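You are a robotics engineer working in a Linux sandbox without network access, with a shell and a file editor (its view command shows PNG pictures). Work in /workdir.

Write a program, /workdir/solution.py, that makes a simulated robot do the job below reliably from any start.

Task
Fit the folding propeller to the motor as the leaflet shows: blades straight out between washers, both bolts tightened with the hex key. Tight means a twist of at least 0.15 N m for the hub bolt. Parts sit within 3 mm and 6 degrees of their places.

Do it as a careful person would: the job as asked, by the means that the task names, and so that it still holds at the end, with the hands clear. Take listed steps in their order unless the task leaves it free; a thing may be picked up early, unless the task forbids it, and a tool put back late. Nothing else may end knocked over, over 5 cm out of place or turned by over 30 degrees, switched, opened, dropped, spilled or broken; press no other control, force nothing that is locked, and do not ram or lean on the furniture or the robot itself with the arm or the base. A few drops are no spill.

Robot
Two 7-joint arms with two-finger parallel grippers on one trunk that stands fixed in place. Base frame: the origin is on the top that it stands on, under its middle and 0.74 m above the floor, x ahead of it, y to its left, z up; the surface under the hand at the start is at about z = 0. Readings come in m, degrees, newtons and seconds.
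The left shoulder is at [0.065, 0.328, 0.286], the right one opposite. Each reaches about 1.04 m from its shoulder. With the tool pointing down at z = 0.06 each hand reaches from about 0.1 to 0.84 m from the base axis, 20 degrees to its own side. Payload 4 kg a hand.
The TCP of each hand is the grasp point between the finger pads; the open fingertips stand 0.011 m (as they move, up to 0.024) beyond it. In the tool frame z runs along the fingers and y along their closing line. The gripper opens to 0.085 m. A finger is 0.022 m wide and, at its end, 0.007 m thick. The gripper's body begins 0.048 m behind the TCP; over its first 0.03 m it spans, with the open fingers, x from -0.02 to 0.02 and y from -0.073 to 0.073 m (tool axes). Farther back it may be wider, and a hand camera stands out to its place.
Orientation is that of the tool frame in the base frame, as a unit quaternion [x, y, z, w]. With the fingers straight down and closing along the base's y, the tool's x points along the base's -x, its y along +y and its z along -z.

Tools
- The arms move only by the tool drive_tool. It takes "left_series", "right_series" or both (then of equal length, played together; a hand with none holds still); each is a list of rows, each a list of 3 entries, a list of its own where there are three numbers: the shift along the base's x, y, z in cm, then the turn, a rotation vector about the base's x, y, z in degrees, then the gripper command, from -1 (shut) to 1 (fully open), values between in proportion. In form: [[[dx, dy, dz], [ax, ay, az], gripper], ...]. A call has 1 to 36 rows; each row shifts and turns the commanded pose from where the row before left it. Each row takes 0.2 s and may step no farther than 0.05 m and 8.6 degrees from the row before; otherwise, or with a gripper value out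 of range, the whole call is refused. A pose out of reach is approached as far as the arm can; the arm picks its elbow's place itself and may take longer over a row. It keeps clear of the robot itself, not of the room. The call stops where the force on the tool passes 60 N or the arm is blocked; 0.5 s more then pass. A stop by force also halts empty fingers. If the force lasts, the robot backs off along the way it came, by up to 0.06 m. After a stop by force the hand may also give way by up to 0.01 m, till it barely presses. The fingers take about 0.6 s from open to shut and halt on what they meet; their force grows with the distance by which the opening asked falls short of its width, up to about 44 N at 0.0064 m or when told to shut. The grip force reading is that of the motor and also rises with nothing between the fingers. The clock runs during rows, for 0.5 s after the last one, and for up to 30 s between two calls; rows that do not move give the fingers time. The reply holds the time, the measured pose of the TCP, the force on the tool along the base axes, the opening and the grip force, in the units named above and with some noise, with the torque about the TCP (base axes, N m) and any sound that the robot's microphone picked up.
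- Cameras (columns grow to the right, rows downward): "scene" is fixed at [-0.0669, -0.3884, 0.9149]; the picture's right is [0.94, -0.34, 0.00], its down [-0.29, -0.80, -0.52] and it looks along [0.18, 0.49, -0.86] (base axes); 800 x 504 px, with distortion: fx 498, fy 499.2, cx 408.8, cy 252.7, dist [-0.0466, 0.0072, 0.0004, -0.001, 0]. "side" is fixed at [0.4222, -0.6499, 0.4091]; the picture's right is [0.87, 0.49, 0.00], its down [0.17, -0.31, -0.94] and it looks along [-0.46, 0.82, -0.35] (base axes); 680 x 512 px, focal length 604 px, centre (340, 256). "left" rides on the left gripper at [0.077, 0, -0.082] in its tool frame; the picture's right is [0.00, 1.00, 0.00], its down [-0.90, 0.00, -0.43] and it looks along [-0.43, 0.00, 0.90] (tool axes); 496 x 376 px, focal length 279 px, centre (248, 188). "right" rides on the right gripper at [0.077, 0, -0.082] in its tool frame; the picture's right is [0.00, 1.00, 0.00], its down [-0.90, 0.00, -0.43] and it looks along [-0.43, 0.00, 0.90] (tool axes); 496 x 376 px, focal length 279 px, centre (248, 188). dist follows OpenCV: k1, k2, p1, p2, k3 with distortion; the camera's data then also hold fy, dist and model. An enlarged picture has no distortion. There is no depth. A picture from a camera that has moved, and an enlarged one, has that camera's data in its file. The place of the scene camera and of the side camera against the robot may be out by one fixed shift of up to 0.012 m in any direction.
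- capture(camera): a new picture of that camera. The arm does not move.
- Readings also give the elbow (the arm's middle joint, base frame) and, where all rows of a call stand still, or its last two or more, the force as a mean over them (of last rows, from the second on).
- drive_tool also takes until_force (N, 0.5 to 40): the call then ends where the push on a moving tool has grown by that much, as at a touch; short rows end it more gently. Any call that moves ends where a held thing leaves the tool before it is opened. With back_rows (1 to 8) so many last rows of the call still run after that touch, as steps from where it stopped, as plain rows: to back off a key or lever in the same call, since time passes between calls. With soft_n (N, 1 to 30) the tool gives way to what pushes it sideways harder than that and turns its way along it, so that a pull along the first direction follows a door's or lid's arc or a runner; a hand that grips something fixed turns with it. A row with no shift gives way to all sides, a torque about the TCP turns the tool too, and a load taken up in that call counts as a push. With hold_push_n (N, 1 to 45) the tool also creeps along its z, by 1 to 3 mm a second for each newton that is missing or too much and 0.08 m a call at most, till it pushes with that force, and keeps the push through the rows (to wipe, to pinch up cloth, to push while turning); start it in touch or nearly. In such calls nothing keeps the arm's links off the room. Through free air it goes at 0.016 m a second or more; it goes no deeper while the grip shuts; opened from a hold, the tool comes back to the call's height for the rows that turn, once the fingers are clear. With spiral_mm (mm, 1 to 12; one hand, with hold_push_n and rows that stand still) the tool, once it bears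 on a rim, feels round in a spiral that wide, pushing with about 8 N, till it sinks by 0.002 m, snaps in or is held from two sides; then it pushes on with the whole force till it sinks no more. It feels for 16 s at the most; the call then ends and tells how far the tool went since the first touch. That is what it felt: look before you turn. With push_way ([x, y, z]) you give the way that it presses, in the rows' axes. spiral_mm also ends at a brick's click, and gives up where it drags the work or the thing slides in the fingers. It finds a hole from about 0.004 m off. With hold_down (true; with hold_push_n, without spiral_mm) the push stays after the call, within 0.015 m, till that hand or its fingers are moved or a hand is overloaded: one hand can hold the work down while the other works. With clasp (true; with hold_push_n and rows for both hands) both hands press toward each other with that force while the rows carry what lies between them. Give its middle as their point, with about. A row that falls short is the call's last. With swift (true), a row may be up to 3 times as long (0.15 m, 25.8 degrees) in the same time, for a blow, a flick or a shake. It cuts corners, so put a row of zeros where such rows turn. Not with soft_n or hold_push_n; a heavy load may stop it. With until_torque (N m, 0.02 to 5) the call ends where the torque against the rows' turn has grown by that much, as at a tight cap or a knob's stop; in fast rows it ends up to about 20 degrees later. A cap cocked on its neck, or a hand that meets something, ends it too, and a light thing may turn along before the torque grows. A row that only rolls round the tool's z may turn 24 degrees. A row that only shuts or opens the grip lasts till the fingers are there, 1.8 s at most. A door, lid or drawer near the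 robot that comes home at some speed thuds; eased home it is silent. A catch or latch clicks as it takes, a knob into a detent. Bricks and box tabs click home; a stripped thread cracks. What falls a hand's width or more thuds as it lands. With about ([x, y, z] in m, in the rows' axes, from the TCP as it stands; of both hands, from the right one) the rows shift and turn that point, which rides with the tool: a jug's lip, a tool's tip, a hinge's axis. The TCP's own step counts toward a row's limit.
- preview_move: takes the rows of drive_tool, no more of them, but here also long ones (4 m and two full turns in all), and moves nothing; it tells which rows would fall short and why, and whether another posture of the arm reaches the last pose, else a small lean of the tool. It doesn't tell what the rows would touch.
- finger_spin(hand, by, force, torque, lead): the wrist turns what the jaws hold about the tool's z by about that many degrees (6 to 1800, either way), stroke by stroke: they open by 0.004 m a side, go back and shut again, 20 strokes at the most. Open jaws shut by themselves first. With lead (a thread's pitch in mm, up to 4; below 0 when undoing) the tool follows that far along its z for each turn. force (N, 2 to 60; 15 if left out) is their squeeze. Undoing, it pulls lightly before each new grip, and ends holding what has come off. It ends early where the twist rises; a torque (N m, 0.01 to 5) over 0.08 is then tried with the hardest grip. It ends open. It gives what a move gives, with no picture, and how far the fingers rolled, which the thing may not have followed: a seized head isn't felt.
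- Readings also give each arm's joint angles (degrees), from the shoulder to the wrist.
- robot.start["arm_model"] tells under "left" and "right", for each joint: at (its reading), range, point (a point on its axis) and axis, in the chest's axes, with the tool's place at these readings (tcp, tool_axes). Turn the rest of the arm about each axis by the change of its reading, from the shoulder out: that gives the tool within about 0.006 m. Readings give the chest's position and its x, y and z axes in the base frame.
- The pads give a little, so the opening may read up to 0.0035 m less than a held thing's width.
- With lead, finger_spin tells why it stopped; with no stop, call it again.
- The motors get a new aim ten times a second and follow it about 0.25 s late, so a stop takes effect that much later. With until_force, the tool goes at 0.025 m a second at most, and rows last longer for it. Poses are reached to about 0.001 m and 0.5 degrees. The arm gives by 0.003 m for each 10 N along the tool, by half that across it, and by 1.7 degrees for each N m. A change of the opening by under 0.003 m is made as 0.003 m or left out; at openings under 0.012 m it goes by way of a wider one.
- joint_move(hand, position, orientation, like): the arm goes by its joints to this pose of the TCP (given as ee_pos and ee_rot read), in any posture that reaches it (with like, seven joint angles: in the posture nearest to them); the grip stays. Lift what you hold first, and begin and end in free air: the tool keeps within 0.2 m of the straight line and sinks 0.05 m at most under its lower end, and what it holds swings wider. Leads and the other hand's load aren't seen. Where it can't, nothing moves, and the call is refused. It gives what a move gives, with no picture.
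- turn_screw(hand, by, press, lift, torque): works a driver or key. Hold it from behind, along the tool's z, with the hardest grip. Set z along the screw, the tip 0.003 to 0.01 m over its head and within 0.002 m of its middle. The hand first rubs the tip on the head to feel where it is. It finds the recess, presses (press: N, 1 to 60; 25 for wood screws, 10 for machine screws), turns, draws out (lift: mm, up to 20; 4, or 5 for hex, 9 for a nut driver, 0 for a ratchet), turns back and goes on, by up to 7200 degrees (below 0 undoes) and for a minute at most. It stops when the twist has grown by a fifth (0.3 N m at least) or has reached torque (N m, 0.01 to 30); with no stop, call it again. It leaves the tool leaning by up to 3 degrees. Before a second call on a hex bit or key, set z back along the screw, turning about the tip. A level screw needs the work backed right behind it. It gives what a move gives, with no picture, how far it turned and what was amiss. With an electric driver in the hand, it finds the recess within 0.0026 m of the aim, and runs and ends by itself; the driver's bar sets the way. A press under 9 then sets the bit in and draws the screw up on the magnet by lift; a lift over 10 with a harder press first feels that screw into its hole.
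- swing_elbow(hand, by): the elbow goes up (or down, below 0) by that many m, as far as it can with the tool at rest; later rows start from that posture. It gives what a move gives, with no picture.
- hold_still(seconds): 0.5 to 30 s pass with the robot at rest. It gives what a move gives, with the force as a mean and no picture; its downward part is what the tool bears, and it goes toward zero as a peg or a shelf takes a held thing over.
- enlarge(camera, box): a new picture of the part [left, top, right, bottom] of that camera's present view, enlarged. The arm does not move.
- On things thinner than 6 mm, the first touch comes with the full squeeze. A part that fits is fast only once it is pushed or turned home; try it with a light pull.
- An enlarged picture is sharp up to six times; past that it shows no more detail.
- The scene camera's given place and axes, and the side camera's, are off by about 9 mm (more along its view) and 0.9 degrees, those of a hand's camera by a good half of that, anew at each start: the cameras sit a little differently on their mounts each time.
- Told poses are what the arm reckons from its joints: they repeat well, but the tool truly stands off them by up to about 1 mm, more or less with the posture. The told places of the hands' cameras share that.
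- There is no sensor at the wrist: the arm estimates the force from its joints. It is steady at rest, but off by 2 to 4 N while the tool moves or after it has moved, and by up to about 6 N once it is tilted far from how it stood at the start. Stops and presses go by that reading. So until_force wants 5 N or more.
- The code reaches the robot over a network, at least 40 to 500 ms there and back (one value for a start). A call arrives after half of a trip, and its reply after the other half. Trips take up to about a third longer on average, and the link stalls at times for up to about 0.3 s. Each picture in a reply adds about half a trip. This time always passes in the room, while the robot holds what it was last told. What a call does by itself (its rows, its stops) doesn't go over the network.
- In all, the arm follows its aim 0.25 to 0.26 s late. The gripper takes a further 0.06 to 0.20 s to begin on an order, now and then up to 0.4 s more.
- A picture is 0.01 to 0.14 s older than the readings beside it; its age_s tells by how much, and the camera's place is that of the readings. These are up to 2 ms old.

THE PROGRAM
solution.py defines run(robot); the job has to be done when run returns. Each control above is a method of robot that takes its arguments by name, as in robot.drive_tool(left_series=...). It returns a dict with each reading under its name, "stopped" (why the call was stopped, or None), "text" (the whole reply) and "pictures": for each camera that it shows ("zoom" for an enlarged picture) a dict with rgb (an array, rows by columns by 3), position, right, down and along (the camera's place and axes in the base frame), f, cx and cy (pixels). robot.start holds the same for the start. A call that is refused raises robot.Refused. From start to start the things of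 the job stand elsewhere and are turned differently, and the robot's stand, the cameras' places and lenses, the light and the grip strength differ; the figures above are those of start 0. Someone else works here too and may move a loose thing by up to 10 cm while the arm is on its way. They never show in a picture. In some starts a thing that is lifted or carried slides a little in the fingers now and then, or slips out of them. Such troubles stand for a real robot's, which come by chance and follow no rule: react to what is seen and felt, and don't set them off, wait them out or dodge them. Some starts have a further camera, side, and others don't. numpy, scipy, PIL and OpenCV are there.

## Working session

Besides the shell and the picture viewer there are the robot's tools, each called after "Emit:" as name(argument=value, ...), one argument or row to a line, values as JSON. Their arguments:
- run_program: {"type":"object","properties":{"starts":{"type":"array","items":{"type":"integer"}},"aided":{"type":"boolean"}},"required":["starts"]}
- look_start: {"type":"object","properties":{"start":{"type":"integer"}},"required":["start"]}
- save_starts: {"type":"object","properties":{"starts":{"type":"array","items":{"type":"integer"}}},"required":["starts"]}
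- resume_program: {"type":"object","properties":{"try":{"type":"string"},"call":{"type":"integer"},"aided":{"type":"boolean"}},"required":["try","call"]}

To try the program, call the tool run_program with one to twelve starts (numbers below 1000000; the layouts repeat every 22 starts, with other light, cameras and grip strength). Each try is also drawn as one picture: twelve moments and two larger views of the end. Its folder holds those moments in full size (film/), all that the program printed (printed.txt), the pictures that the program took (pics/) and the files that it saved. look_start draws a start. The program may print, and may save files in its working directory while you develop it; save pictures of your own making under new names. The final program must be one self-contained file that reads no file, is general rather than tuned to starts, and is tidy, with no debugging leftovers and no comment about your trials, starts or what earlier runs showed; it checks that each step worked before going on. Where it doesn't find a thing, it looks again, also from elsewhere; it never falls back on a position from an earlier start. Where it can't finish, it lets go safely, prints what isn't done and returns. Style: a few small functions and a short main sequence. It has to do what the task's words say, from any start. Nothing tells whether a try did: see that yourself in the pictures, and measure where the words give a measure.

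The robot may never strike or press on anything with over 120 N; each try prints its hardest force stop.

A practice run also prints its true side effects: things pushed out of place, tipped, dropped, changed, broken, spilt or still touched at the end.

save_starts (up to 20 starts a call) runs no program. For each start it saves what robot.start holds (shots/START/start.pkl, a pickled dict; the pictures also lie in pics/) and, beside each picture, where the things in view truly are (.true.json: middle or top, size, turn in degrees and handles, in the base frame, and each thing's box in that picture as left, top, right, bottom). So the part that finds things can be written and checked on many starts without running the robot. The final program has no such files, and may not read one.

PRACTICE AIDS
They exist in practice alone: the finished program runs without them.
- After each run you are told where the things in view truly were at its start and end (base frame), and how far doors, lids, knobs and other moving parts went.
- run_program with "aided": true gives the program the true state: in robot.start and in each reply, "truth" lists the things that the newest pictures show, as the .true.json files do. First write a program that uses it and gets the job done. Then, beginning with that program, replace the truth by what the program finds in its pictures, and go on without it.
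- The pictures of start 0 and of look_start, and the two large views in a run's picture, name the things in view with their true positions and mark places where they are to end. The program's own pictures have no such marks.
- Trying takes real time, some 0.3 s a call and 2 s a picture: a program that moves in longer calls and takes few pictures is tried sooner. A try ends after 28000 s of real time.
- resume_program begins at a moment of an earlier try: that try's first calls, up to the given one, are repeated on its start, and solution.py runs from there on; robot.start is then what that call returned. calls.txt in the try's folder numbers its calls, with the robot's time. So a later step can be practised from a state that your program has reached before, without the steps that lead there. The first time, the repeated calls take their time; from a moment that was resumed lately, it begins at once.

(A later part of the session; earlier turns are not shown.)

```bash
cd /workdir/dev/src; cat d_arms.py e_room.py
```

```text
# ---------------------------------------------------------------- arms

OPEN = 85.0
PARKED = np.array([32.0, -32, 95, 75, -25, 95, 0])      # upper arm leaning away from the work


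def camera_pose(picture):
    T = np.eye(4)
    T[:3, :3] = Rotation.from_matrix(np.c_[picture["right"], picture["down"], picture["along"]]).as_matrix()
    T[:3, 3] = 1000 * np.asarray(picture["position"])
    return T


class Chain:
    """Forward and inverse kinematics of one arm."""

    def __init__(self, start, side):
        model, chest = start["arm_model"][side], 1000 * np.array(start["chest position"])
        self.read_at, self.limits = np.array(model["at"]), np.array(model["range"])
        self.pivots = 1000 * np.array(model["point"]) + chest
        self.axes = np.array(model["axis"]) / norm(model["axis"], axis=1)[:, None]
        self.tool = pose(1000 * np.array(model["tcp"]) + chest,
                         Rotation.from_matrix(np.transpose(model["tool_axes"])).as_rotvec(degrees=True))
        (self.upright,), (pivots,), (axes,) = self.forward(np.zeros((1, 7)))
        self.senses = np.sign(axes.sum(1))
        self.shoulder = np.r_[pivots[0, :2], pivots[1, 2]]
        self.lengths = np.diff([*pivots[[1, 3, 5], 2], self.upright[2, 3]])

    def forward(self, postures):
        """Tool poses, joint places and joint axes for rows of joint angles."""
        T, pivots, axes = np.tile(np.eye(4), (len(postures), 1, 1)), [], []
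        for pivot, axis, angles in zip(self.pivots, self.axes, (postures - self.read_at).T):
            pivots.append(T[:, :3, :3] @ pivot + T[:, :3, 3])
            axes.append(T[:, :3, :3] @ axis)
            T[:, :3, :3] = T[:, :3, :3] @ rotations(axis, angles)
            T[:, :3, 3] = pivots[-1] - T[:, :3, :3] @ pivot
        return T @ self.tool, np.stack(pivots, 1), np.stack(axes, 1)

    def postures(self, T, swivels=np.arange(-75, 76, 15)):
        """Joint angles that reach T, for each elbow swivel and branch, or None beyond reach."""
        upper, fore, hand = self.lengths
        wrist = T[:3, 3] - hand * T[:3, 2] - self.shoulder
        line = wrist / norm(wrist)
        foot = (upper ** 2 - fore ** 2 + wrist @ wrist) / (2 * norm(wrist))
        if abs(foot) >= upper:
            return None
        up = np.array([-1e-3, 0, 1]) - line[2] * line
        elbow = foot * line + np.sqrt(upper ** 2 - foot ** 2) * rotations(line, swivels) @ (up / norm(up))
        y, z, rows = (0, 1, 0), (0, 0, 1), []
        for front in (1, -1):
            q1, q2 = heading(front * elbow.T), front * np.degrees(np.arccos((elbow[:, 2] / upper).clip(-1, 1)))
            R = rotations(z, q1) @ rotations(y, q2)
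            forearm = np.einsum("nji,nj->in", R, wrist - elbow)
            q3, q4 = heading(forearm), np.degrees(np.arctan2(norm(forearm[:2], axis=0), forearm[2]))
            W = (R @ rotations(z, q3) @ rotations(y, q4)).transpose(0, 2, 1) @ T[:3, :3] @ self.upright[:3, :3].T
            for bend in (1, -1):
                q6 = bend * np.degrees(np.arccos(W[:, 2, 2].clip(-1, 1)))
                rows.append(np.c_[q1, q2, q3, q4, heading(bend * W[:, :2, 2].T), q6,
                                  heading(bend * (W[:, 2, :2] * (-1, 1)).T)])
        return self.polished(np.vstack(rows) * self.senses, T)

    def polished(self, postures, T):
        """Newton steps that take up the small side offsets of the links."""
        for _ in range(2):
            tools, pivots, axes = self.forward(postures)
            error = np.c_[(T[:3, 3] - tools[:, :3, 3]) / 300, np.cross(tools[:, :3, :3], T[:3, :3], axis=-2).sum(2) / 2]
            slope = np.dstack([np.cross(axes, tools[:, None, :3, 3] - pivots) / 300, axes])
            pull = np.linalg.solve(slope.transpose(0, 2, 1) @ slope + 1e-3 * np.eye(6), error[..., None])
            postures = postures + np.degrees(slope @ pull)[..., 0]
        return (postures + 180) % 360 - 180

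    def slack(self, postures):
        """How far each posture is from the nearest end of a joint."""
        return np.minimum(postures - self.limits[:, 0], self.limits[:, 1] - postures).min(-1)

    def column(self):
        """Balls for the base and shoulder, which never move."""
        x, y, z = self.shoulder
        return np.vstack([beads((x, y, 0), (x, y, z), 47), beads((x - 35, y, 20), (x - 35, y, 70), 33)])

    def links(self, pivots):
        """Balls for the upper arm (the first eight) and the forearm, for each set of joint places."""
        upper = np.linspace(pivots[:, 1], pivots[:, 3], 9, axis=1)[:, 1:]
        fore = np.linspace(pivots[:, 3], pivots[:, 5], 8, axis=1)[:, 1:]
        radii = np.r_[56, 52, 48, 48, 48, 48, 52, 60, 52, 46, 42, 42, 42, 44, 48]
        return np.dstack([np.hstack([upper, fore]), np.tile(radii, (len(pivots), 1))])

    def balls(self, posture):
        """Balls round the whole arm and its hand."""
        (tool,), pivots, _ = self.forward(posture[None])
        wrist, middle, tip = put(tool, [(0, 0, -self.lengths[2]), (25, 0, -130), (0, 0, -10)])
        return np.vstack([self.column(), self.links(pivots)[0], beads(wrist, middle, 50), beads(middle, tip, 85)])


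class Arm:
    """One arm with its gripper and camera."""

    def __init__(self, robot, side):
        self.robot, self.side, self.chain = robot, side, Chain(robot.start, side)
        self.grip = 1.0
        self.part, self.in_hand = None, None        # what it holds, and its pose in the tool's frame
        self.least_gap = 0.0                        # fingers closer than this have lost it
        self.note(robot.start)
        self.aim = self.tool                        # the commanded pose
        self.told_mount = inv(self.tool) @ camera_pose(robot.start["pictures"][side])
        self.mount = self.told_mount.copy()

    @property
    def busy(self):
        return bool(np.abs(self.joints - PARKED).max() > 12)

    @property
    def held(self):
        """The pose of what the hand holds."""
        return self.tool @ self.in_hand

    def note(self, reply):
        def read(name):
            return np.array(reply[f"{self.side}_{name}"], float)

        self.tool = pose(1000 * read("ee_pos"), Rotation.from_quat(read("ee_rot")).as_rotvec(degrees=True))
        self.joints, self.gap = read("joint angles"), 1000 * read("finger_gap")
        self.force, self.moment = read("ft_force"), read("moment")

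    def call(self, control, **arguments):
        """Runs a control. Gives why it was stopped, or None."""
        reply = getattr(self.robot, control)(**arguments)
        self.note(reply)
        miss = step_between(self.tool, self.aim)
        if reply["stopped"] or norm(miss[:3]) > 2.5 or norm(miss[3:]) > 1.5:
            self.aim = self.tool
        if self.part:
            self.part.pose = self.held
            if self.gap < self.least_gap:
                lost, self.part = self.part, None
                raise Lost(lost)
        return reply["stopped"]

    def rows(self, steps):
        return {f"{self.side}_series": [[(s[:3] / 10).tolist(), s[3:].tolist(), self.grip] for s in np.array(steps, float)]}

    def drive(self, steps, **options):
        self.aim = reduce(nudged, np.array(steps, float), self.aim)
        return self.call("drive_tool", **self.rows(steps), **options)

    def move(self, T, stride=12.0, **options):
        """Goes straight to the pose T, by at most stride mm in each row."""
        step = step_between(self.aim, T)
        count = min(36, int(max(norm(step[:3]) / stride, norm(step[3:]) / 5)) + 1)
        return self.drive([step / count] * count, **options)

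    def bring(self, T, **options):
        """Takes what the hand holds straight to the pose T."""
        return self.move(T @ inv(self.in_hand), **options)

    def rise_to(self, z):
        self.move(at(z=max(0, z - self.aim[2, 3])) @ self.aim)

    def swing(self, posture):
        T = self.aim = self.chain.forward(posture[None])[0][0]
        return self.call("joint_move", hand=self.side, position=(T[:3, 3] / 1000).tolist(),
                         orientation=Rotation.from_matrix(T[:3, :3]).as_quat().tolist(), like=posture.tolist())

    def jaws(self, gap):
        self.grip = float(np.clip(2 * gap / OPEN - 1, -1, 1))
        self.drive([np.zeros(6)])

    def view(self, picture):
        self.tool = camera_pose(picture) @ inv(self.told_mount)
        view = View(picture, self.tool @ self.mount)
        view.hand = [put(self.tool, solid) for solid in finger_solids(self.gap)]
        return view

    def snap(self):
        return self.view(self.robot.capture(camera=self.side)["pictures"][self.side])

    def zoom(self, point, radius):
        """An enlarged picture of what lies within radius of a point."""
        whole = self.wide_view
        whole.camera = self.tool @ self.mount
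        half = whole.size / whole.size[1] * np.clip(radius * whole.scale(point), 32, whole.size[1] / 2 - 1)
        middle = np.clip(whole.project(np.asarray(point, float)), half, whole.size - half)
        box = np.r_[middle - half, middle + half].round().astype(int).tolist()
        return self.view(self.robot.enlarge(camera=self.side, box=box)["pictures"]["zoom"])

    def calibrate(self):
        """Finds how the camera really sits on the hand, from how it sees the finger pads."""
        self.wide_view = self.snap()
        for gap in (66, 58, 74, 66):
            self.jaws(gap)
            self.call("hold_still", seconds=0.5)
            view = self.zoom(self.tool[:3, 3], gap / 2 + 12)
            view.hand = []
            guesses = [at(*view.camera[:3, 2] * depth) @ self.tool for depth in range(-16, 17, 2)]
            fit = match(view, pad_marks(self.gap), guesses, 20, (4, 4, 4, 0.7, 0.7, 0.7))
            self.mount = inv(fit.pose) @ view.camera
            if fit.quality > 0.85:
                return
            self.mount[:3, :3] = self.told_mount[:3, :3]
        raise Trouble(f"the {self.side} camera does not show the fingers clearly")


# ---------------------------------------------------------------- room

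FAR = 25.0                  # clearances beyond this are all alike
SELF_MARGIN = 13.0          # what the robot keeps between its own parts
ZONE = (-220.0, 560.0)      # the arms stay between these x
HEADROOM = 135.0            # upper arms and forearms stay above all that lies on the table


class Thing:
    """A shape at a pose."""

    def __init__(self, shape, T):
        self.shape, self.pose = shape, T
        self.done = False       # whether a part sits on the motor

    def solids(self):
        return self.shape.placed(self.pose)

    def middle(self):
        return put(self.pose, self.shape.points.mean(0))

    def balls(self, margin):
        points = put(self.pose, self.shape.points)
        return np.c_[points, np.full(len(points), 20.0 if self.shape is LEAFLET else margin)]


class Room:
    """The arms, and all that is known to stand round them."""

    def __init__(self, robot):
        self.arms = [Arm(robot, "left"), Arm(robot, "right")]
        self.things = []
        self.table = None           # the corners of the top
        self.unknown = 285.0        # things not yet found may stand this high

    def every(self, shape):
        return [thing for thing in self.things if thing.shape is shape]

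    def the(self, shape):
        return self.every(shape)[0]

    def other(self, arm):
        return self.arms[arm is self.arms[0]]

    def lacks(self, shape):
        return len(self.every(shape)) < COUNT[shape]

    def add(self, shape, poses):
        """Takes in new things at these poses, till none of that shape is lacking."""
        poses = iter(poses)
        while self.lacks(shape) and (T := next(poses, None)) is not None:
            thing = Thing(shape, T)
            if all(norm(thing.middle() - known.middle()) > 12 for known in self.every(shape)):
                self.things.append(thing)

    def solids(self, but=None):
        return [solid for thing in self.things if thing is not but for solid in thing.solids()]

    def on_table(self, point, margin=-10.0):
        return cv2.pointPolygonTest(self.table, (float(point[0]), float(point[1])), True) > margin

    def level(self, point):
        """The height of the table, the rig's plate or the tray under a point."""
        plates = [(put(inv(base.pose), point), base.shape.boxes[0]) for base in self.every(RIG) + self.every(TRAY)]
        return max([box[2] + box[5] for p, box in plates if (abs(p - box[:3]) < box[3:6])[:2].all()], default=0.0)

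    def robot_solids(self):
        """The parts of the robot that stand on the table."""
        columns = [rod(52, 0, 330, *arm.chain.shoulder[:2]) for arm in self.arms]
        return columns + [rod(52, 0, 45), block((-120, 67), (-32, 32), (85, 112)), rod(40, 0, 90)]


def box_clearance(T, boxes, balls, floor):
    """How far boxes in the frame T are from the balls and from a level floor."""
    lowest = (put(T, boxes[:, :3])[:, 2] - boxes[:, 3:6] @ abs(T[2, :3]) - boxes[:, 6]).min()
    balls = balls[balls[:, 2] + balls[:, 3] > lowest - FAR]
    local, sizes = (balls[:, :3] - T[:3, 3]) @ T[:3, :3], boxes[:, 3:6] + boxes[:, 6:]
    room = balls[:, 3:] + FAR
    near = ((local > (boxes[:, :3] - sizes).min(0) - room) & (local < (boxes[:, :3] + sizes).max(0) + room)).all(1)
    return min(lowest - floor, (box_distance(local[near], boxes) - balls[near, 3]).min(initial=FAR))


class Space:
    """The free space round one arm, with the other arm in a given posture."""

    def __init__(self, room, arm, margin=0.0, other=PARKED, without=None):
        self.arm, self.floor = arm, room.unknown if margin else 0.0
        self.known = {}     # stops that have been worked out
        robot = np.vstack([MAST, room.other(arm).chain.balls(other)]) + (0, 0, 0, SELF_MARGIN)
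        things = [thing.balls(margin) for thing in room.things if thing is not without]
        self.column = arm.chain.column() + (0, 0, 0, SELF_MARGIN)
        self.balls = np.vstack([robot, self.column, *things])
        self.tall = np.vstack([robot, *(thing.balls(margin) for thing in room.every(LEAFLET))])

    def for_hand(self, T, boxes):
        x = put(T, boxes[:, :3])[:, 0]
        return min(box_clearance(T, boxes, self.balls, self.floor), x.min() - 40 - ZONE[0], ZONE[1] - 40 - x.max())

    def for_links(self, postures, boxes):
        """For each posture, the clearance of the upper arm and the forearm."""
        tools, pivots, _ = self.arm.chain.forward(postures)
        links = self.arm.chain.links(pivots)
        middles, radii = links[..., :3], links[..., 3]

        def to_balls(balls):
            return (cdist(middles.reshape(-1, 3), balls[:, :3]) - balls[:, 3]).min(1).reshape(radii.shape)

        upper = (middles[:, :8] - tools[:, None, :3, 3]) @ tools[:, :3, :3]
        to_hand = box_distance(upper.reshape(-1, 3), boxes).reshape(-1, 8) - SELF_MARGIN
        x, z = middles[..., 0], middles[..., 2]
        around = np.minimum.reduce([to_balls(self.tall), x - ZONE[0], ZONE[1] - x, z - HEADROOM])
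        return np.hstack([around - radii, to_hand - radii[:, :8], (to_balls(self.column) - radii)[:, 8:]]).min(1)

    def on_the_way(self, postures):
        """The least clearance of the arm, its hand and what it holds, over a row of postures."""
        arm, boxes = self.arm, hand_boxes(self.arm.gap)
        least = min(self.for_links(postures, boxes).min(), arm.chain.slack(postures).min())
        tools, pivots, _ = arm.chain.forward(postures)
        for T, links in zip(tools, arm.chain.links(pivots)):
            least = min(least, self.for_hand(T, boxes))
            if arm.part:
                balls = np.vstack([self.balls, links + (0, 0, 0, SELF_MARGIN)])
                least = min(least, box_clearance(T @ arm.in_hand, arm.part.shape.boxes, balls, self.floor))
            if least < -FAR:
                break
        return least
```

```bash
cd /workdir/dev/src; cat f_planning.py g_finding.py
```

```text
# ---------------------------------------------------------------- planning

RISE = 60.0         # each pick and each placing begins this far above its pose
TILTS = (0, 15, 25, 35, 45, -15, -30)
LYING = pose((-BOLT_LONG / 2, 0, 6.5), (0, 90, 0))      # a bolt on its side, the head toward +x

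# in_hand: the part's pose in the tool's frame; drop: how far above its seat the part is let go
Grasp = namedtuple("Grasp", "in_hand width opening drop merit")
Stop = namedtuple("Stop", "merit arm grasp pose posture")       # pose: the part's, turned as the hand meets it


def grasp(point, yaw, tilt, sink, width, merit=0.0, spare=12.0, drop=0.0, inward=None, part=at()):
    """Fingers either side of a point. Their lowest corner is sink below it, and inward from it along their tips."""
    sine, cosine = abs(np.sin(np.radians(tilt))), np.cos(np.radians(tilt))
    inward = inward or min(11.0, 0.5 * sink / max(sine, 1e-6))
    contact = (np.sign(tilt) * (inward - 11), 0, finger_reach(width) - (sink - inward * sine) / cosine)
    tool = at(*point, yaw) @ pointing_down(tilt) @ at(*np.negative(contact))
    return Grasp(inv(tool) @ part, width, width + spare, drop, merit - abs(tilt - 25) / 8 - 4 * (tilt < 0))


def raising_grasps():
    """Slanted grasps of a bolt's head that clear the ground both while it lies and when it stands."""
    for tilt, spare in product((45, 50, 55, 60, -30, -35, -40, -45), (10, 6)):
        inward, merit = 22 - 5 / np.cos(np.radians(tilt)), spare / 2 - 5 - abs(abs(tilt - 10) - 45) / 3
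        yield grasp((0, 0, SHANK + 1.5), 0, tilt, inward * abs(np.sin(np.radians(tilt))), 13, merit, spare, 1.5, inward)


def shifting_grasps():
    """Grasps of a lying bolt: across its head, end to end, and across its shank."""
    for way, tilt, spare in product((0, 180), (*TILTS, 55), (10, 6)):
        for skew in (0, -25, 25):
            yield grasp((6, 0, 13), way + skew, tilt, 9.5, 13, spare / 2 - 5 - abs(skew) / 4, spare + abs(skew) / 12, part=LYING)
        yield grasp((0, 0, 13), way + 90, tilt, 10.5, BOLT_LONG, spare / 2 - 7, spare, part=LYING)
        if tilt == 0:
            yield grasp((-10.5, 0, 10.5), way, tilt, 7.5, 8, spare / 2 - 7, spare, part=LYING)


def grasps(shape, start, goal):
    """The ways to hold a part that is to go from one pose to another."""
    if shape is WASHER and lies_flat(start):
        return [grasp((0, 0, WASHER_THICK), 0, 0, 1.7, 30, spare=8)]
    if shape is WASHER:
        return [grasp((0, 0, WASHER_THICK), 0, tilt, 4.5, 30, drop=3) for tilt in TILTS]
    if shape is BLADE:
        return [grasp((0, 0, ROOT_THICK), way + skew, tilt, 6, 32, -abs(skew) / 10)
                for way, skew, tilt in product((0, 180), (0, -20, 20), TILTS)]
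    if shape is PLATE:
        return [grasp((x, 0, PLATE_THICK), 0, tilt, 5, 34, -abs(x) / 8) for x, tilt in product((0, -18, 18), TILTS)]
    if shape is BOLT and slant(start) > 45:
        return list(shifting_grasps() if slant(goal) > 45 else raising_grasps())
    if shape is BOLT:
        return [grasp((0, 0, BOLT_LONG), 0, tilt, 7, 13) for tilt in TILTS]
    return [grasp((0, 0, KEY_LONG), 0, tilt, 20, 18) for tilt in TILTS]


def lies_flat(T):
    """Whether a washer at this pose has the table or a base plate right under it."""
    return T[2, 3] < RIG_TOP + 1 and slant(T) < 5


def best_posture(space, poses, gap):
    """The best posture at poses[0] from which the hand can pass through all the poses, after its merit.

    A merit is 0 at best. Gives None where there is no such posture.
    """
    chain, boxes = space.arm.chain, hand_boxes(gap)
    clearance = 9.0
    for T in poses[::-1]:
        clearance = min(clearance, space.for_hand(T, boxes) if T[2, 2] < 0 else 0)
        if clearance < 0.5:
            return None
    sequence = [chain.postures(T) for T in poses]
    if any(postures is None for postures in sequence):
        return None
    slack = np.min([chain.slack(postures) for postures in sequence], 0)
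    jump = np.abs(np.diff(sequence, axis=0)).max((0, 2), initial=0)
    rows = np.flatnonzero((slack > 4) & (jump < 45))
    if len(rows) == 0:
        return None
    links = np.min([space.for_links(postures[rows], boxes) for postures in (sequence[0], sequence[-1])], 0)
    elbow = chain.forward(sequence[0])[1][:, 3, 2]
    merits = np.minimum(slack[rows] - 20, 0) / 4 + np.minimum(links - FAR, 0) / 5 + (elbow[rows] - elbow.max()) / 40
    merits -= 3 * (sequence[0][rows, 5] < 0) + 3 * (sequence[0][rows, 1] < 0) + 100 * (links < 2)
    best = np.argmax(merits)
    return (merits[best] + np.sqrt(clearance) - 3, sequence[0][rows[best]]) if links[best] >= 2 else None


def best_stop(space, shape, T, grip):
    """The best way for a hand to meet a part at the pose T with this grasp, or None."""
    def strain(turned):
        wrist = put(turned @ inv(grip.in_hand), (0, 0, -space.arm.chain.lengths[2]))
        return abs(norm(wrist - space.arm.chain.shoulder) - 420)

    def stops():
        turns = [T @ at(yaw=spin) for spin in shape.spins]
        for turned in sorted((S for S in turns if abs(S[2, :3] @ grip.in_hand[1, :3]) < 0.13), key=strain):
            found = best_posture(space, [at(z=z) @ turned @ inv(grip.in_hand) for z in (RISE, RISE / 2, 0)], grip.opening)
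            if found:
                yield Stop(found[0] + grip.merit, space.arm, grip, turned, found[1])
                if found[0] > -1.5:
                    return

    case = (T.tobytes(), grip.in_hand.tobytes(), grip.opening)
    if case not in space.known:
        space.known[case] = max(islice(stops(), 6), key=lambda stop: stop.merit, default=None)
    return space.known[case]


def best_pair(shape, choices, start, goal):
    """The best stops at two poses among choices of an arm's space and a grasp, or None."""
    best, best_merit = None, -np.inf
    for space, grip in sorted(choices, key=lambda choice: (-choice[1].merit, -choice[0].arm.busy)):
        if 2 * grip.merit < best_merit + 3:
            break
        first = best_stop(space, shape, start, grip)
        second = first and best_stop(space, shape, at(z=grip.drop) @ goal, grip)
        if second and first.merit + second.merit > best_merit:
            best, best_merit = (first, second), first.merit + second.merit
    return best


def resting_places(room, thing):
    """Free places on the table, between a part and the robot's front, where it can be put down to be taken anew."""
    balls = np.vstack([MAST, *(arm.chain.column() for arm in room.arms), *(t.balls(0) for t in room.things)])
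    for share in DICE.random(1000):
        x, y = share * thing.middle()[:2] + (1 - share) * np.array([250, 0]) + DICE.normal(0, 90, 2)
        T = at(x, y, 0, DICE.uniform(0, 360)) @ (LYING if thing.shape is BOLT else at())
        corners = put(T, thing.shape.points[::9])
        if (all(60 < point[0] < 380 and room.on_table(point, 40) for point in corners)
                and min(box_distance(put(inv(T), balls[:, :3]), thing.shape.boxes) - balls[:, 3]) > 25):
            yield T


def plan_move(room, thing, goals):
    """A stop to pick a part at and one to set it down: at a goal, or else at a place on the way. Or None."""
    def best_of(pairs):
        return max(filter(None, pairs), key=lambda pair: pair[0].merit + pair[1].merit, default=None)

    def between(start, goal):
        return best_pair(shape, product(spaces, grasps(shape, start, goal)), start, goal)

    shape, spaces = thing.shape, [Space(room, arm, without=thing) for arm in room.arms]
    direct, relays = best_of(between(thing.pose, goal) for goal in goals), []
    if direct or shape is BOLT and slant(thing.pose) < 45:
        return direct
    for place in islice(resting_places(room, thing), 60):
        there = between(thing.pose, place)
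        onward = there and best_of(between(place, goal) for goal in goals)
        if onward:
            relays.append((sum(stop.merit for stop in there + onward), there))
        if len(relays) == 4:
            break
    return max(relays, key=lambda relay: relay[0], default=(0, None))[1]


def leg_clearance(space, a, b):
    swing = np.abs(b - a) @ (9, 9, 7, 7, 5, 5, 3)
    return space.on_the_way(np.linspace(a, b, int(swing / 15) + 2))


def route(space, start, goal):
    """Postures that lead from start to goal through free space, each leg straight in the joints."""
    least = min(0.0, *(space.on_the_way(posture[None]) for posture in (start, goal))) - 0.5
    trees = [[[start]], [[goal]]]       # each a list of paths from its root
    for attempt in range(600):
        grown, other = trees[attempt % 2], trees[1 - attempt % 2]
        path = grown[0]
        if attempt:
            aim = start + DICE.random() * (goal - start) + DICE.normal(0, 15 + attempt / 12, 7)
            path = min(grown, key=lambda p: norm(p[-1] - aim))
            aim = path[-1] + (aim - path[-1]) * min(1, DICE.uniform(15, 60) / norm(aim - path[-1]))
            if leg_clearance(space, path[-1], aim) < least:
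                continue
            path = path + [aim]
            grown.append(path)
        back = min(other, key=lambda p: norm(p[-1] - path[-1]))
        if leg_clearance(space, path[-1], back[-1]) >= least:
            whole = path + back[::-1]
            return shortened(space, whole[::-1] if attempt % 2 else whole, least)
    raise Trouble(f"the {space.arm.side} arm finds no free way")


def shortened(space, path, least):
    for i in range(len(path) - 1, 1, -1):
        if leg_clearance(space, path[0], path[i]) >= least:
            return [path[0]] + shortened(space, path[i:], least)
    return path[:1] + (shortened(space, path[1:], least) if len(path) > 1 else [])


def straight_pieces(chain, a, b):
    """Cuts a leg into pieces on which the tool goes nearly straight."""
    first, middle, last = chain.forward(np.linspace(a, b, 3))[0][:, :3, 3]
    if norm(middle - (first + last) / 2) < 35 and np.abs(b - a).max() < 130:
        return [b]
    return straight_pieces(chain, a, (a + b) / 2) + straight_pieces(chain, (a + b) / 2, b)


def travel(room, arm, goal):
    """Takes an arm to a posture, after parking the other one."""
    other = room.other(arm)
    if goal is not PARKED and other.busy:
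        travel(room, other, PARKED)
    for _ in range(4):
        path = route(Space(room, arm, 15, other.joints, arm.part), arm.joints, goal)
        try:
            for a, b in zip(path, path[1:]):
                for posture in straight_pieces(arm.chain, a, b):
                    stopped = arm.swing(posture)
                    if stopped:
                        raise Trouble(f"the {arm.side} arm was stopped on its way: {stopped}")
            return
        except arm.robot.Refused:
            continue
    raise Trouble(f"the {arm.side} arm refuses the way")


# ---------------------------------------------------------------- finding

LOOKOUTS = [[(190, 600, 480), (190, 130, 480)], [(300, 260, 480), (60, 560, 500), (70, 110, 520)]]    # for the left arm
FLAT = (6, 6, 0.2, 0.05, 0.05, 4)       # the doubt in the pose of a thing that lies on a known level


def lookout(room, arm, place):
    """The best posture that has the arm's camera look down from a place, after its merit, or None."""
    space, options = Space(room, arm, 15), []
    for yaw, lean in product(range(0, 360, 45), (0, -12)):
        found = best_posture(space, [at(*place, yaw) @ pointing_down(25.6 + lean) @ at(*-arm.mount[:3, 3])], OPEN)
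        if found:
            effort = abs(found[1] - arm.joints)[:6].max() / 60
            options.append((found[0] + lean / 4 - 6 * np.sqrt(np.sin(np.radians(yaw / 2))) - effort, found[1]))
    return max(options, key=lambda option: option[0], default=None)


def outlooks(room, near=None):
    """Takes a camera to one lookout after another, first to those round a place. Yields its arm at each."""
    close = [] if near is None else [(room.arms, at(*near[:2]) @ (*p, 1)) for p in ((0, 0, 300), *circle(90, 330, corners=4))]
    far = [([arm], np.multiply(place, (1, side, 1)))
           for places in LOOKOUTS for arm, side in zip(room.arms, (1, -1)) for place in places]
    for arms, place in close + far:
        options = [(found[0] + 3 * arm.busy, found[1], arm) for arm in arms if (found := lookout(room, arm, place[:3]))]
        if options:
            _, posture, arm = max(options, key=lambda option: option[0])
            arm.jaws(OPEN)
            travel(room, arm, posture)
            yield arm


def masked(room, view):
    view.hand += room.robot_solids()
    return view


def blobs(view, colour, z):
    """The middles of the patches of a colour that are as large as a fingernail, taken to be at height z."""
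    _, _, stats, middles = cv2.connectedComponentsWithStats(view.colours[colour].astype(np.uint8))
    points = [view.ground(middle, z) for middle in middles[1:]]
    return [p for p, area in zip(points, stats[1:, 4]) if 150 < area / view.scale(p) ** 2 < 4000]


def painted_things(room, views, shape):
    """The poses at which the views show a painted shape on the table, the clearest first."""
    colour, marks = shape.paint[0]
    seeds, fits = [p for view in views for p in blobs(view, colour, marks[0, 2] + TRAY_TOP * (shape is KEY))], []
    for seed in filter(room.on_table, seeds):
        poses = [at(*seed, yaw) @ at(*-marks.mean(0)) for yaw in range(0, 360, 3)]
        if agreement(views, shape, np.array(poses)).max() > 0.65:
            score, T = best_painted(views, shape, poses, 3)
            fit = max((match(view, shape, [T], 5, FLAT) for view in views), key=lambda f: f.quality * min(f.seen, 100))
            if score > 0.75 and fit.quality > 0.6:
                fits.append((score + fit.quality, fit.pose))
    return [T for _, T in sorted(fits, key=lambda fit: -fit[0])]


def find_leaflet(room, views):
    """The leaflet stands behind the motor, on the side to which the tray has the key."""
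    behind = at(*room.the(RIG).pose[:3, 3], heading(room.the(TRAY).pose[:, 0]))
    poses = [behind @ at(*DICE.uniform((40, -220, 0, -35), (320, 220, 0, 35))) for _ in range(20000)]
    score, T = best_painted(views, LEAFLET, poses, 14)
    return [T] if score > 0.7 else []


def table_outline(views):
    """The corners of the green top, as far as the views show it."""
    pixels = [np.argwhere(cv2.erode(view.colours["green"], np.ones((7, 7))))[::7, ::-1] for view in views]
    return cv2.convexHull(np.float32([view.ground(p, 0)[:2] for view, some in zip(views, pixels) for p in some]))


def survey(room):
    """Looks the table over from above, till all the large things are found."""
    large, views = (RIG, TRAY, KEY, BLADE, PLATE), []
    for arm in outlooks(room):
        views.append(masked(room, arm.snap()))
        if len(views) < 4:
            continue
        room.table = table_outline(views)
        for shape in filter(room.lacks, large):
            room.add(shape, painted_things(room, views, shape))
        if room.every(RIG) and room.every(TRAY) and room.lacks(LEAFLET):
            room.add(LEAFLET, find_leaflet(room, views))
        if not any(map(room.lacks, (*large, LEAFLET))):
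            break
    if any(map(room.lacks, (RIG, TRAY, LEAFLET))):
        raise Trouble("the motor, the tray and the leaflet are not all to be seen")
    room.unknown = 45.0


def spots(view, mask, size):
    """The pixels where something of about this size stands out from its ground, the plainest first."""
    span = size * view.scale(view.ground(view.centre, 0))
    odd = norm(view.rgb - cv2.medianBlur(view.rgb, 2 * int(1.2 * span) + 1).astype(np.float32), axis=2)
    odd = cv2.GaussianBlur(odd * (mask <= RIG_TOP), (0, 0), span / 4)
    peaks = np.argwhere((odd == cv2.dilate(odd, np.ones((int(span / 1.5),) * 2))) & (odd > 9))
    return sorted(peaks[:, ::-1], key=lambda p: -odd[p[1], p[0]])[:10]


def is_empty(view, sleeve):
    """An empty sleeve shows its black bore."""
    top = sleeve @ at(z=SLEEVE_TOP - TRAY_TOP)
    inside = view.brightness(put(top, np.vstack([circle(radius, 0) for radius in (1, 2, 3, 4)])))
    return np.percentile(inside, 20) < 0.65 * np.median(view.brightness(put(top, circle(12, 0))))


def likeness(view, shape, fit):
    """How surely a fit shows a washer or a bolt: both are lighter than the ground round them."""
    light, shade = (np.median(view.brightness(put(fit.pose, marks))) for _, marks in shape.paint)
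    return min(fit.quality, 0.35 + 1.5 * (light / shade - 1)) * min(1, fit.seen / 30) + (light / shade - 1) / 4


def stray_fit(room, view, shape, place, hidden):
    """The likeliest pose in which a washer or a bolt has come to rest about a place, after its likeness."""
    ground = at(*place[:2], room.level(place))
    if shape is BOLT:
        trials = [(at(yaw=yaw) @ LYING, (6, 6, 0.2, 0.05, 0.05, 10)) for yaw in ROUND]
    else:
        trials = [(at(yaw=yaw) @ pose((0, 0, 5.6), (0, 22, 0)), (6, 6, 1, 5, 5, 1)) for yaw in ROUND[::3]] + [(at(), FLAT)]
    fits = [match(view, shape, [ground @ T], 9, doubt, hidden) for T, doubt in trials]
    return max(((likeness(view, shape, fit) + 0.06 * (slant(fit.pose) < 3), fit.pose) for fit in fits), key=lambda f: f[0])


def small_things(room, arm, view, shape):
    """Yields the poses of the washers or bolts that an enlarged view shows: the seated ones, then the stray ones."""
    for seat in (room.the(TRAY).pose @ T for T in (PEGS if shape is WASHER else SLEEVES)):
        fit = match(view, shape, [seat], 3, FLAT)
        if fit.quality > 0.7 and fit.seen > 20 and (shape is WASHER or not is_empty(view, seat)):
            yield fit.pose
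    hidden = room.solids()
    places = [view.ground(pixel, 8) for pixel in spots(view, view.cover(view.hand + hidden), 30 if shape is WASHER else 18)]
    strays = [stray_fit(room, view, shape, place, hidden) for place in filter(room.on_table, places)]
    for sure, T in sorted(strays, key=lambda stray: -stray[0]):
        if sure > 0.5:
            place = Thing(shape, T).middle()
            sure, T = stray_fit(room, arm.zoom(place, 30), shape, place, hidden)
            if sure > 0.63:
                yield T


def search(room, shape, near):
    """Looks for the lacking things of a shape, first about a place, then all over the table."""
    for arm in outlooks(room, near):
        whole = masked(room, arm.snap())
        if shape not in (WASHER, BOLT):
            whole.hand += room.solids()
            room.add(shape, painted_things(room, [whole], shape))
        for tile in sorted(product((-1, 0, 1), repeat=2), key=norm) if shape in (WASHER, BOLT) else ():
            place = whole.ground(whole.centre + tile * whole.size / 3, 0) if any(tile) else near
            if room.lacks(shape) and room.on_table(place, -60):
                room.add(shape, small_things(room, arm, masked(room, arm.zoom(place, 115)), shape))
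        if not room.lacks(shape):
            return
    raise Trouble(f"a {shape.name} is nowhere to be seen")


def survey_tray(room):
    """Measures the tray from close by, and finds the washers and bolts."""
    tray = room.the(TRAY)
    arm = next(outlooks(room, put(tray.pose, (-85, 0, 0))))
    view = masked(room, arm.zoom(put(tray.pose, (-85, 0, TRAY_TOP)), 115))
    fit = match(view, TRAY, [tray.pose], 12, FLAT)
    if fit.quality > 0.6:
        tray.pose = fit.pose
    for shape in (WASHER, BOLT):
        room.add(shape, small_things(room, arm, view, shape))
    for shape in filter(room.lacks, COUNT):
        search(room, shape, tray.middle())
```

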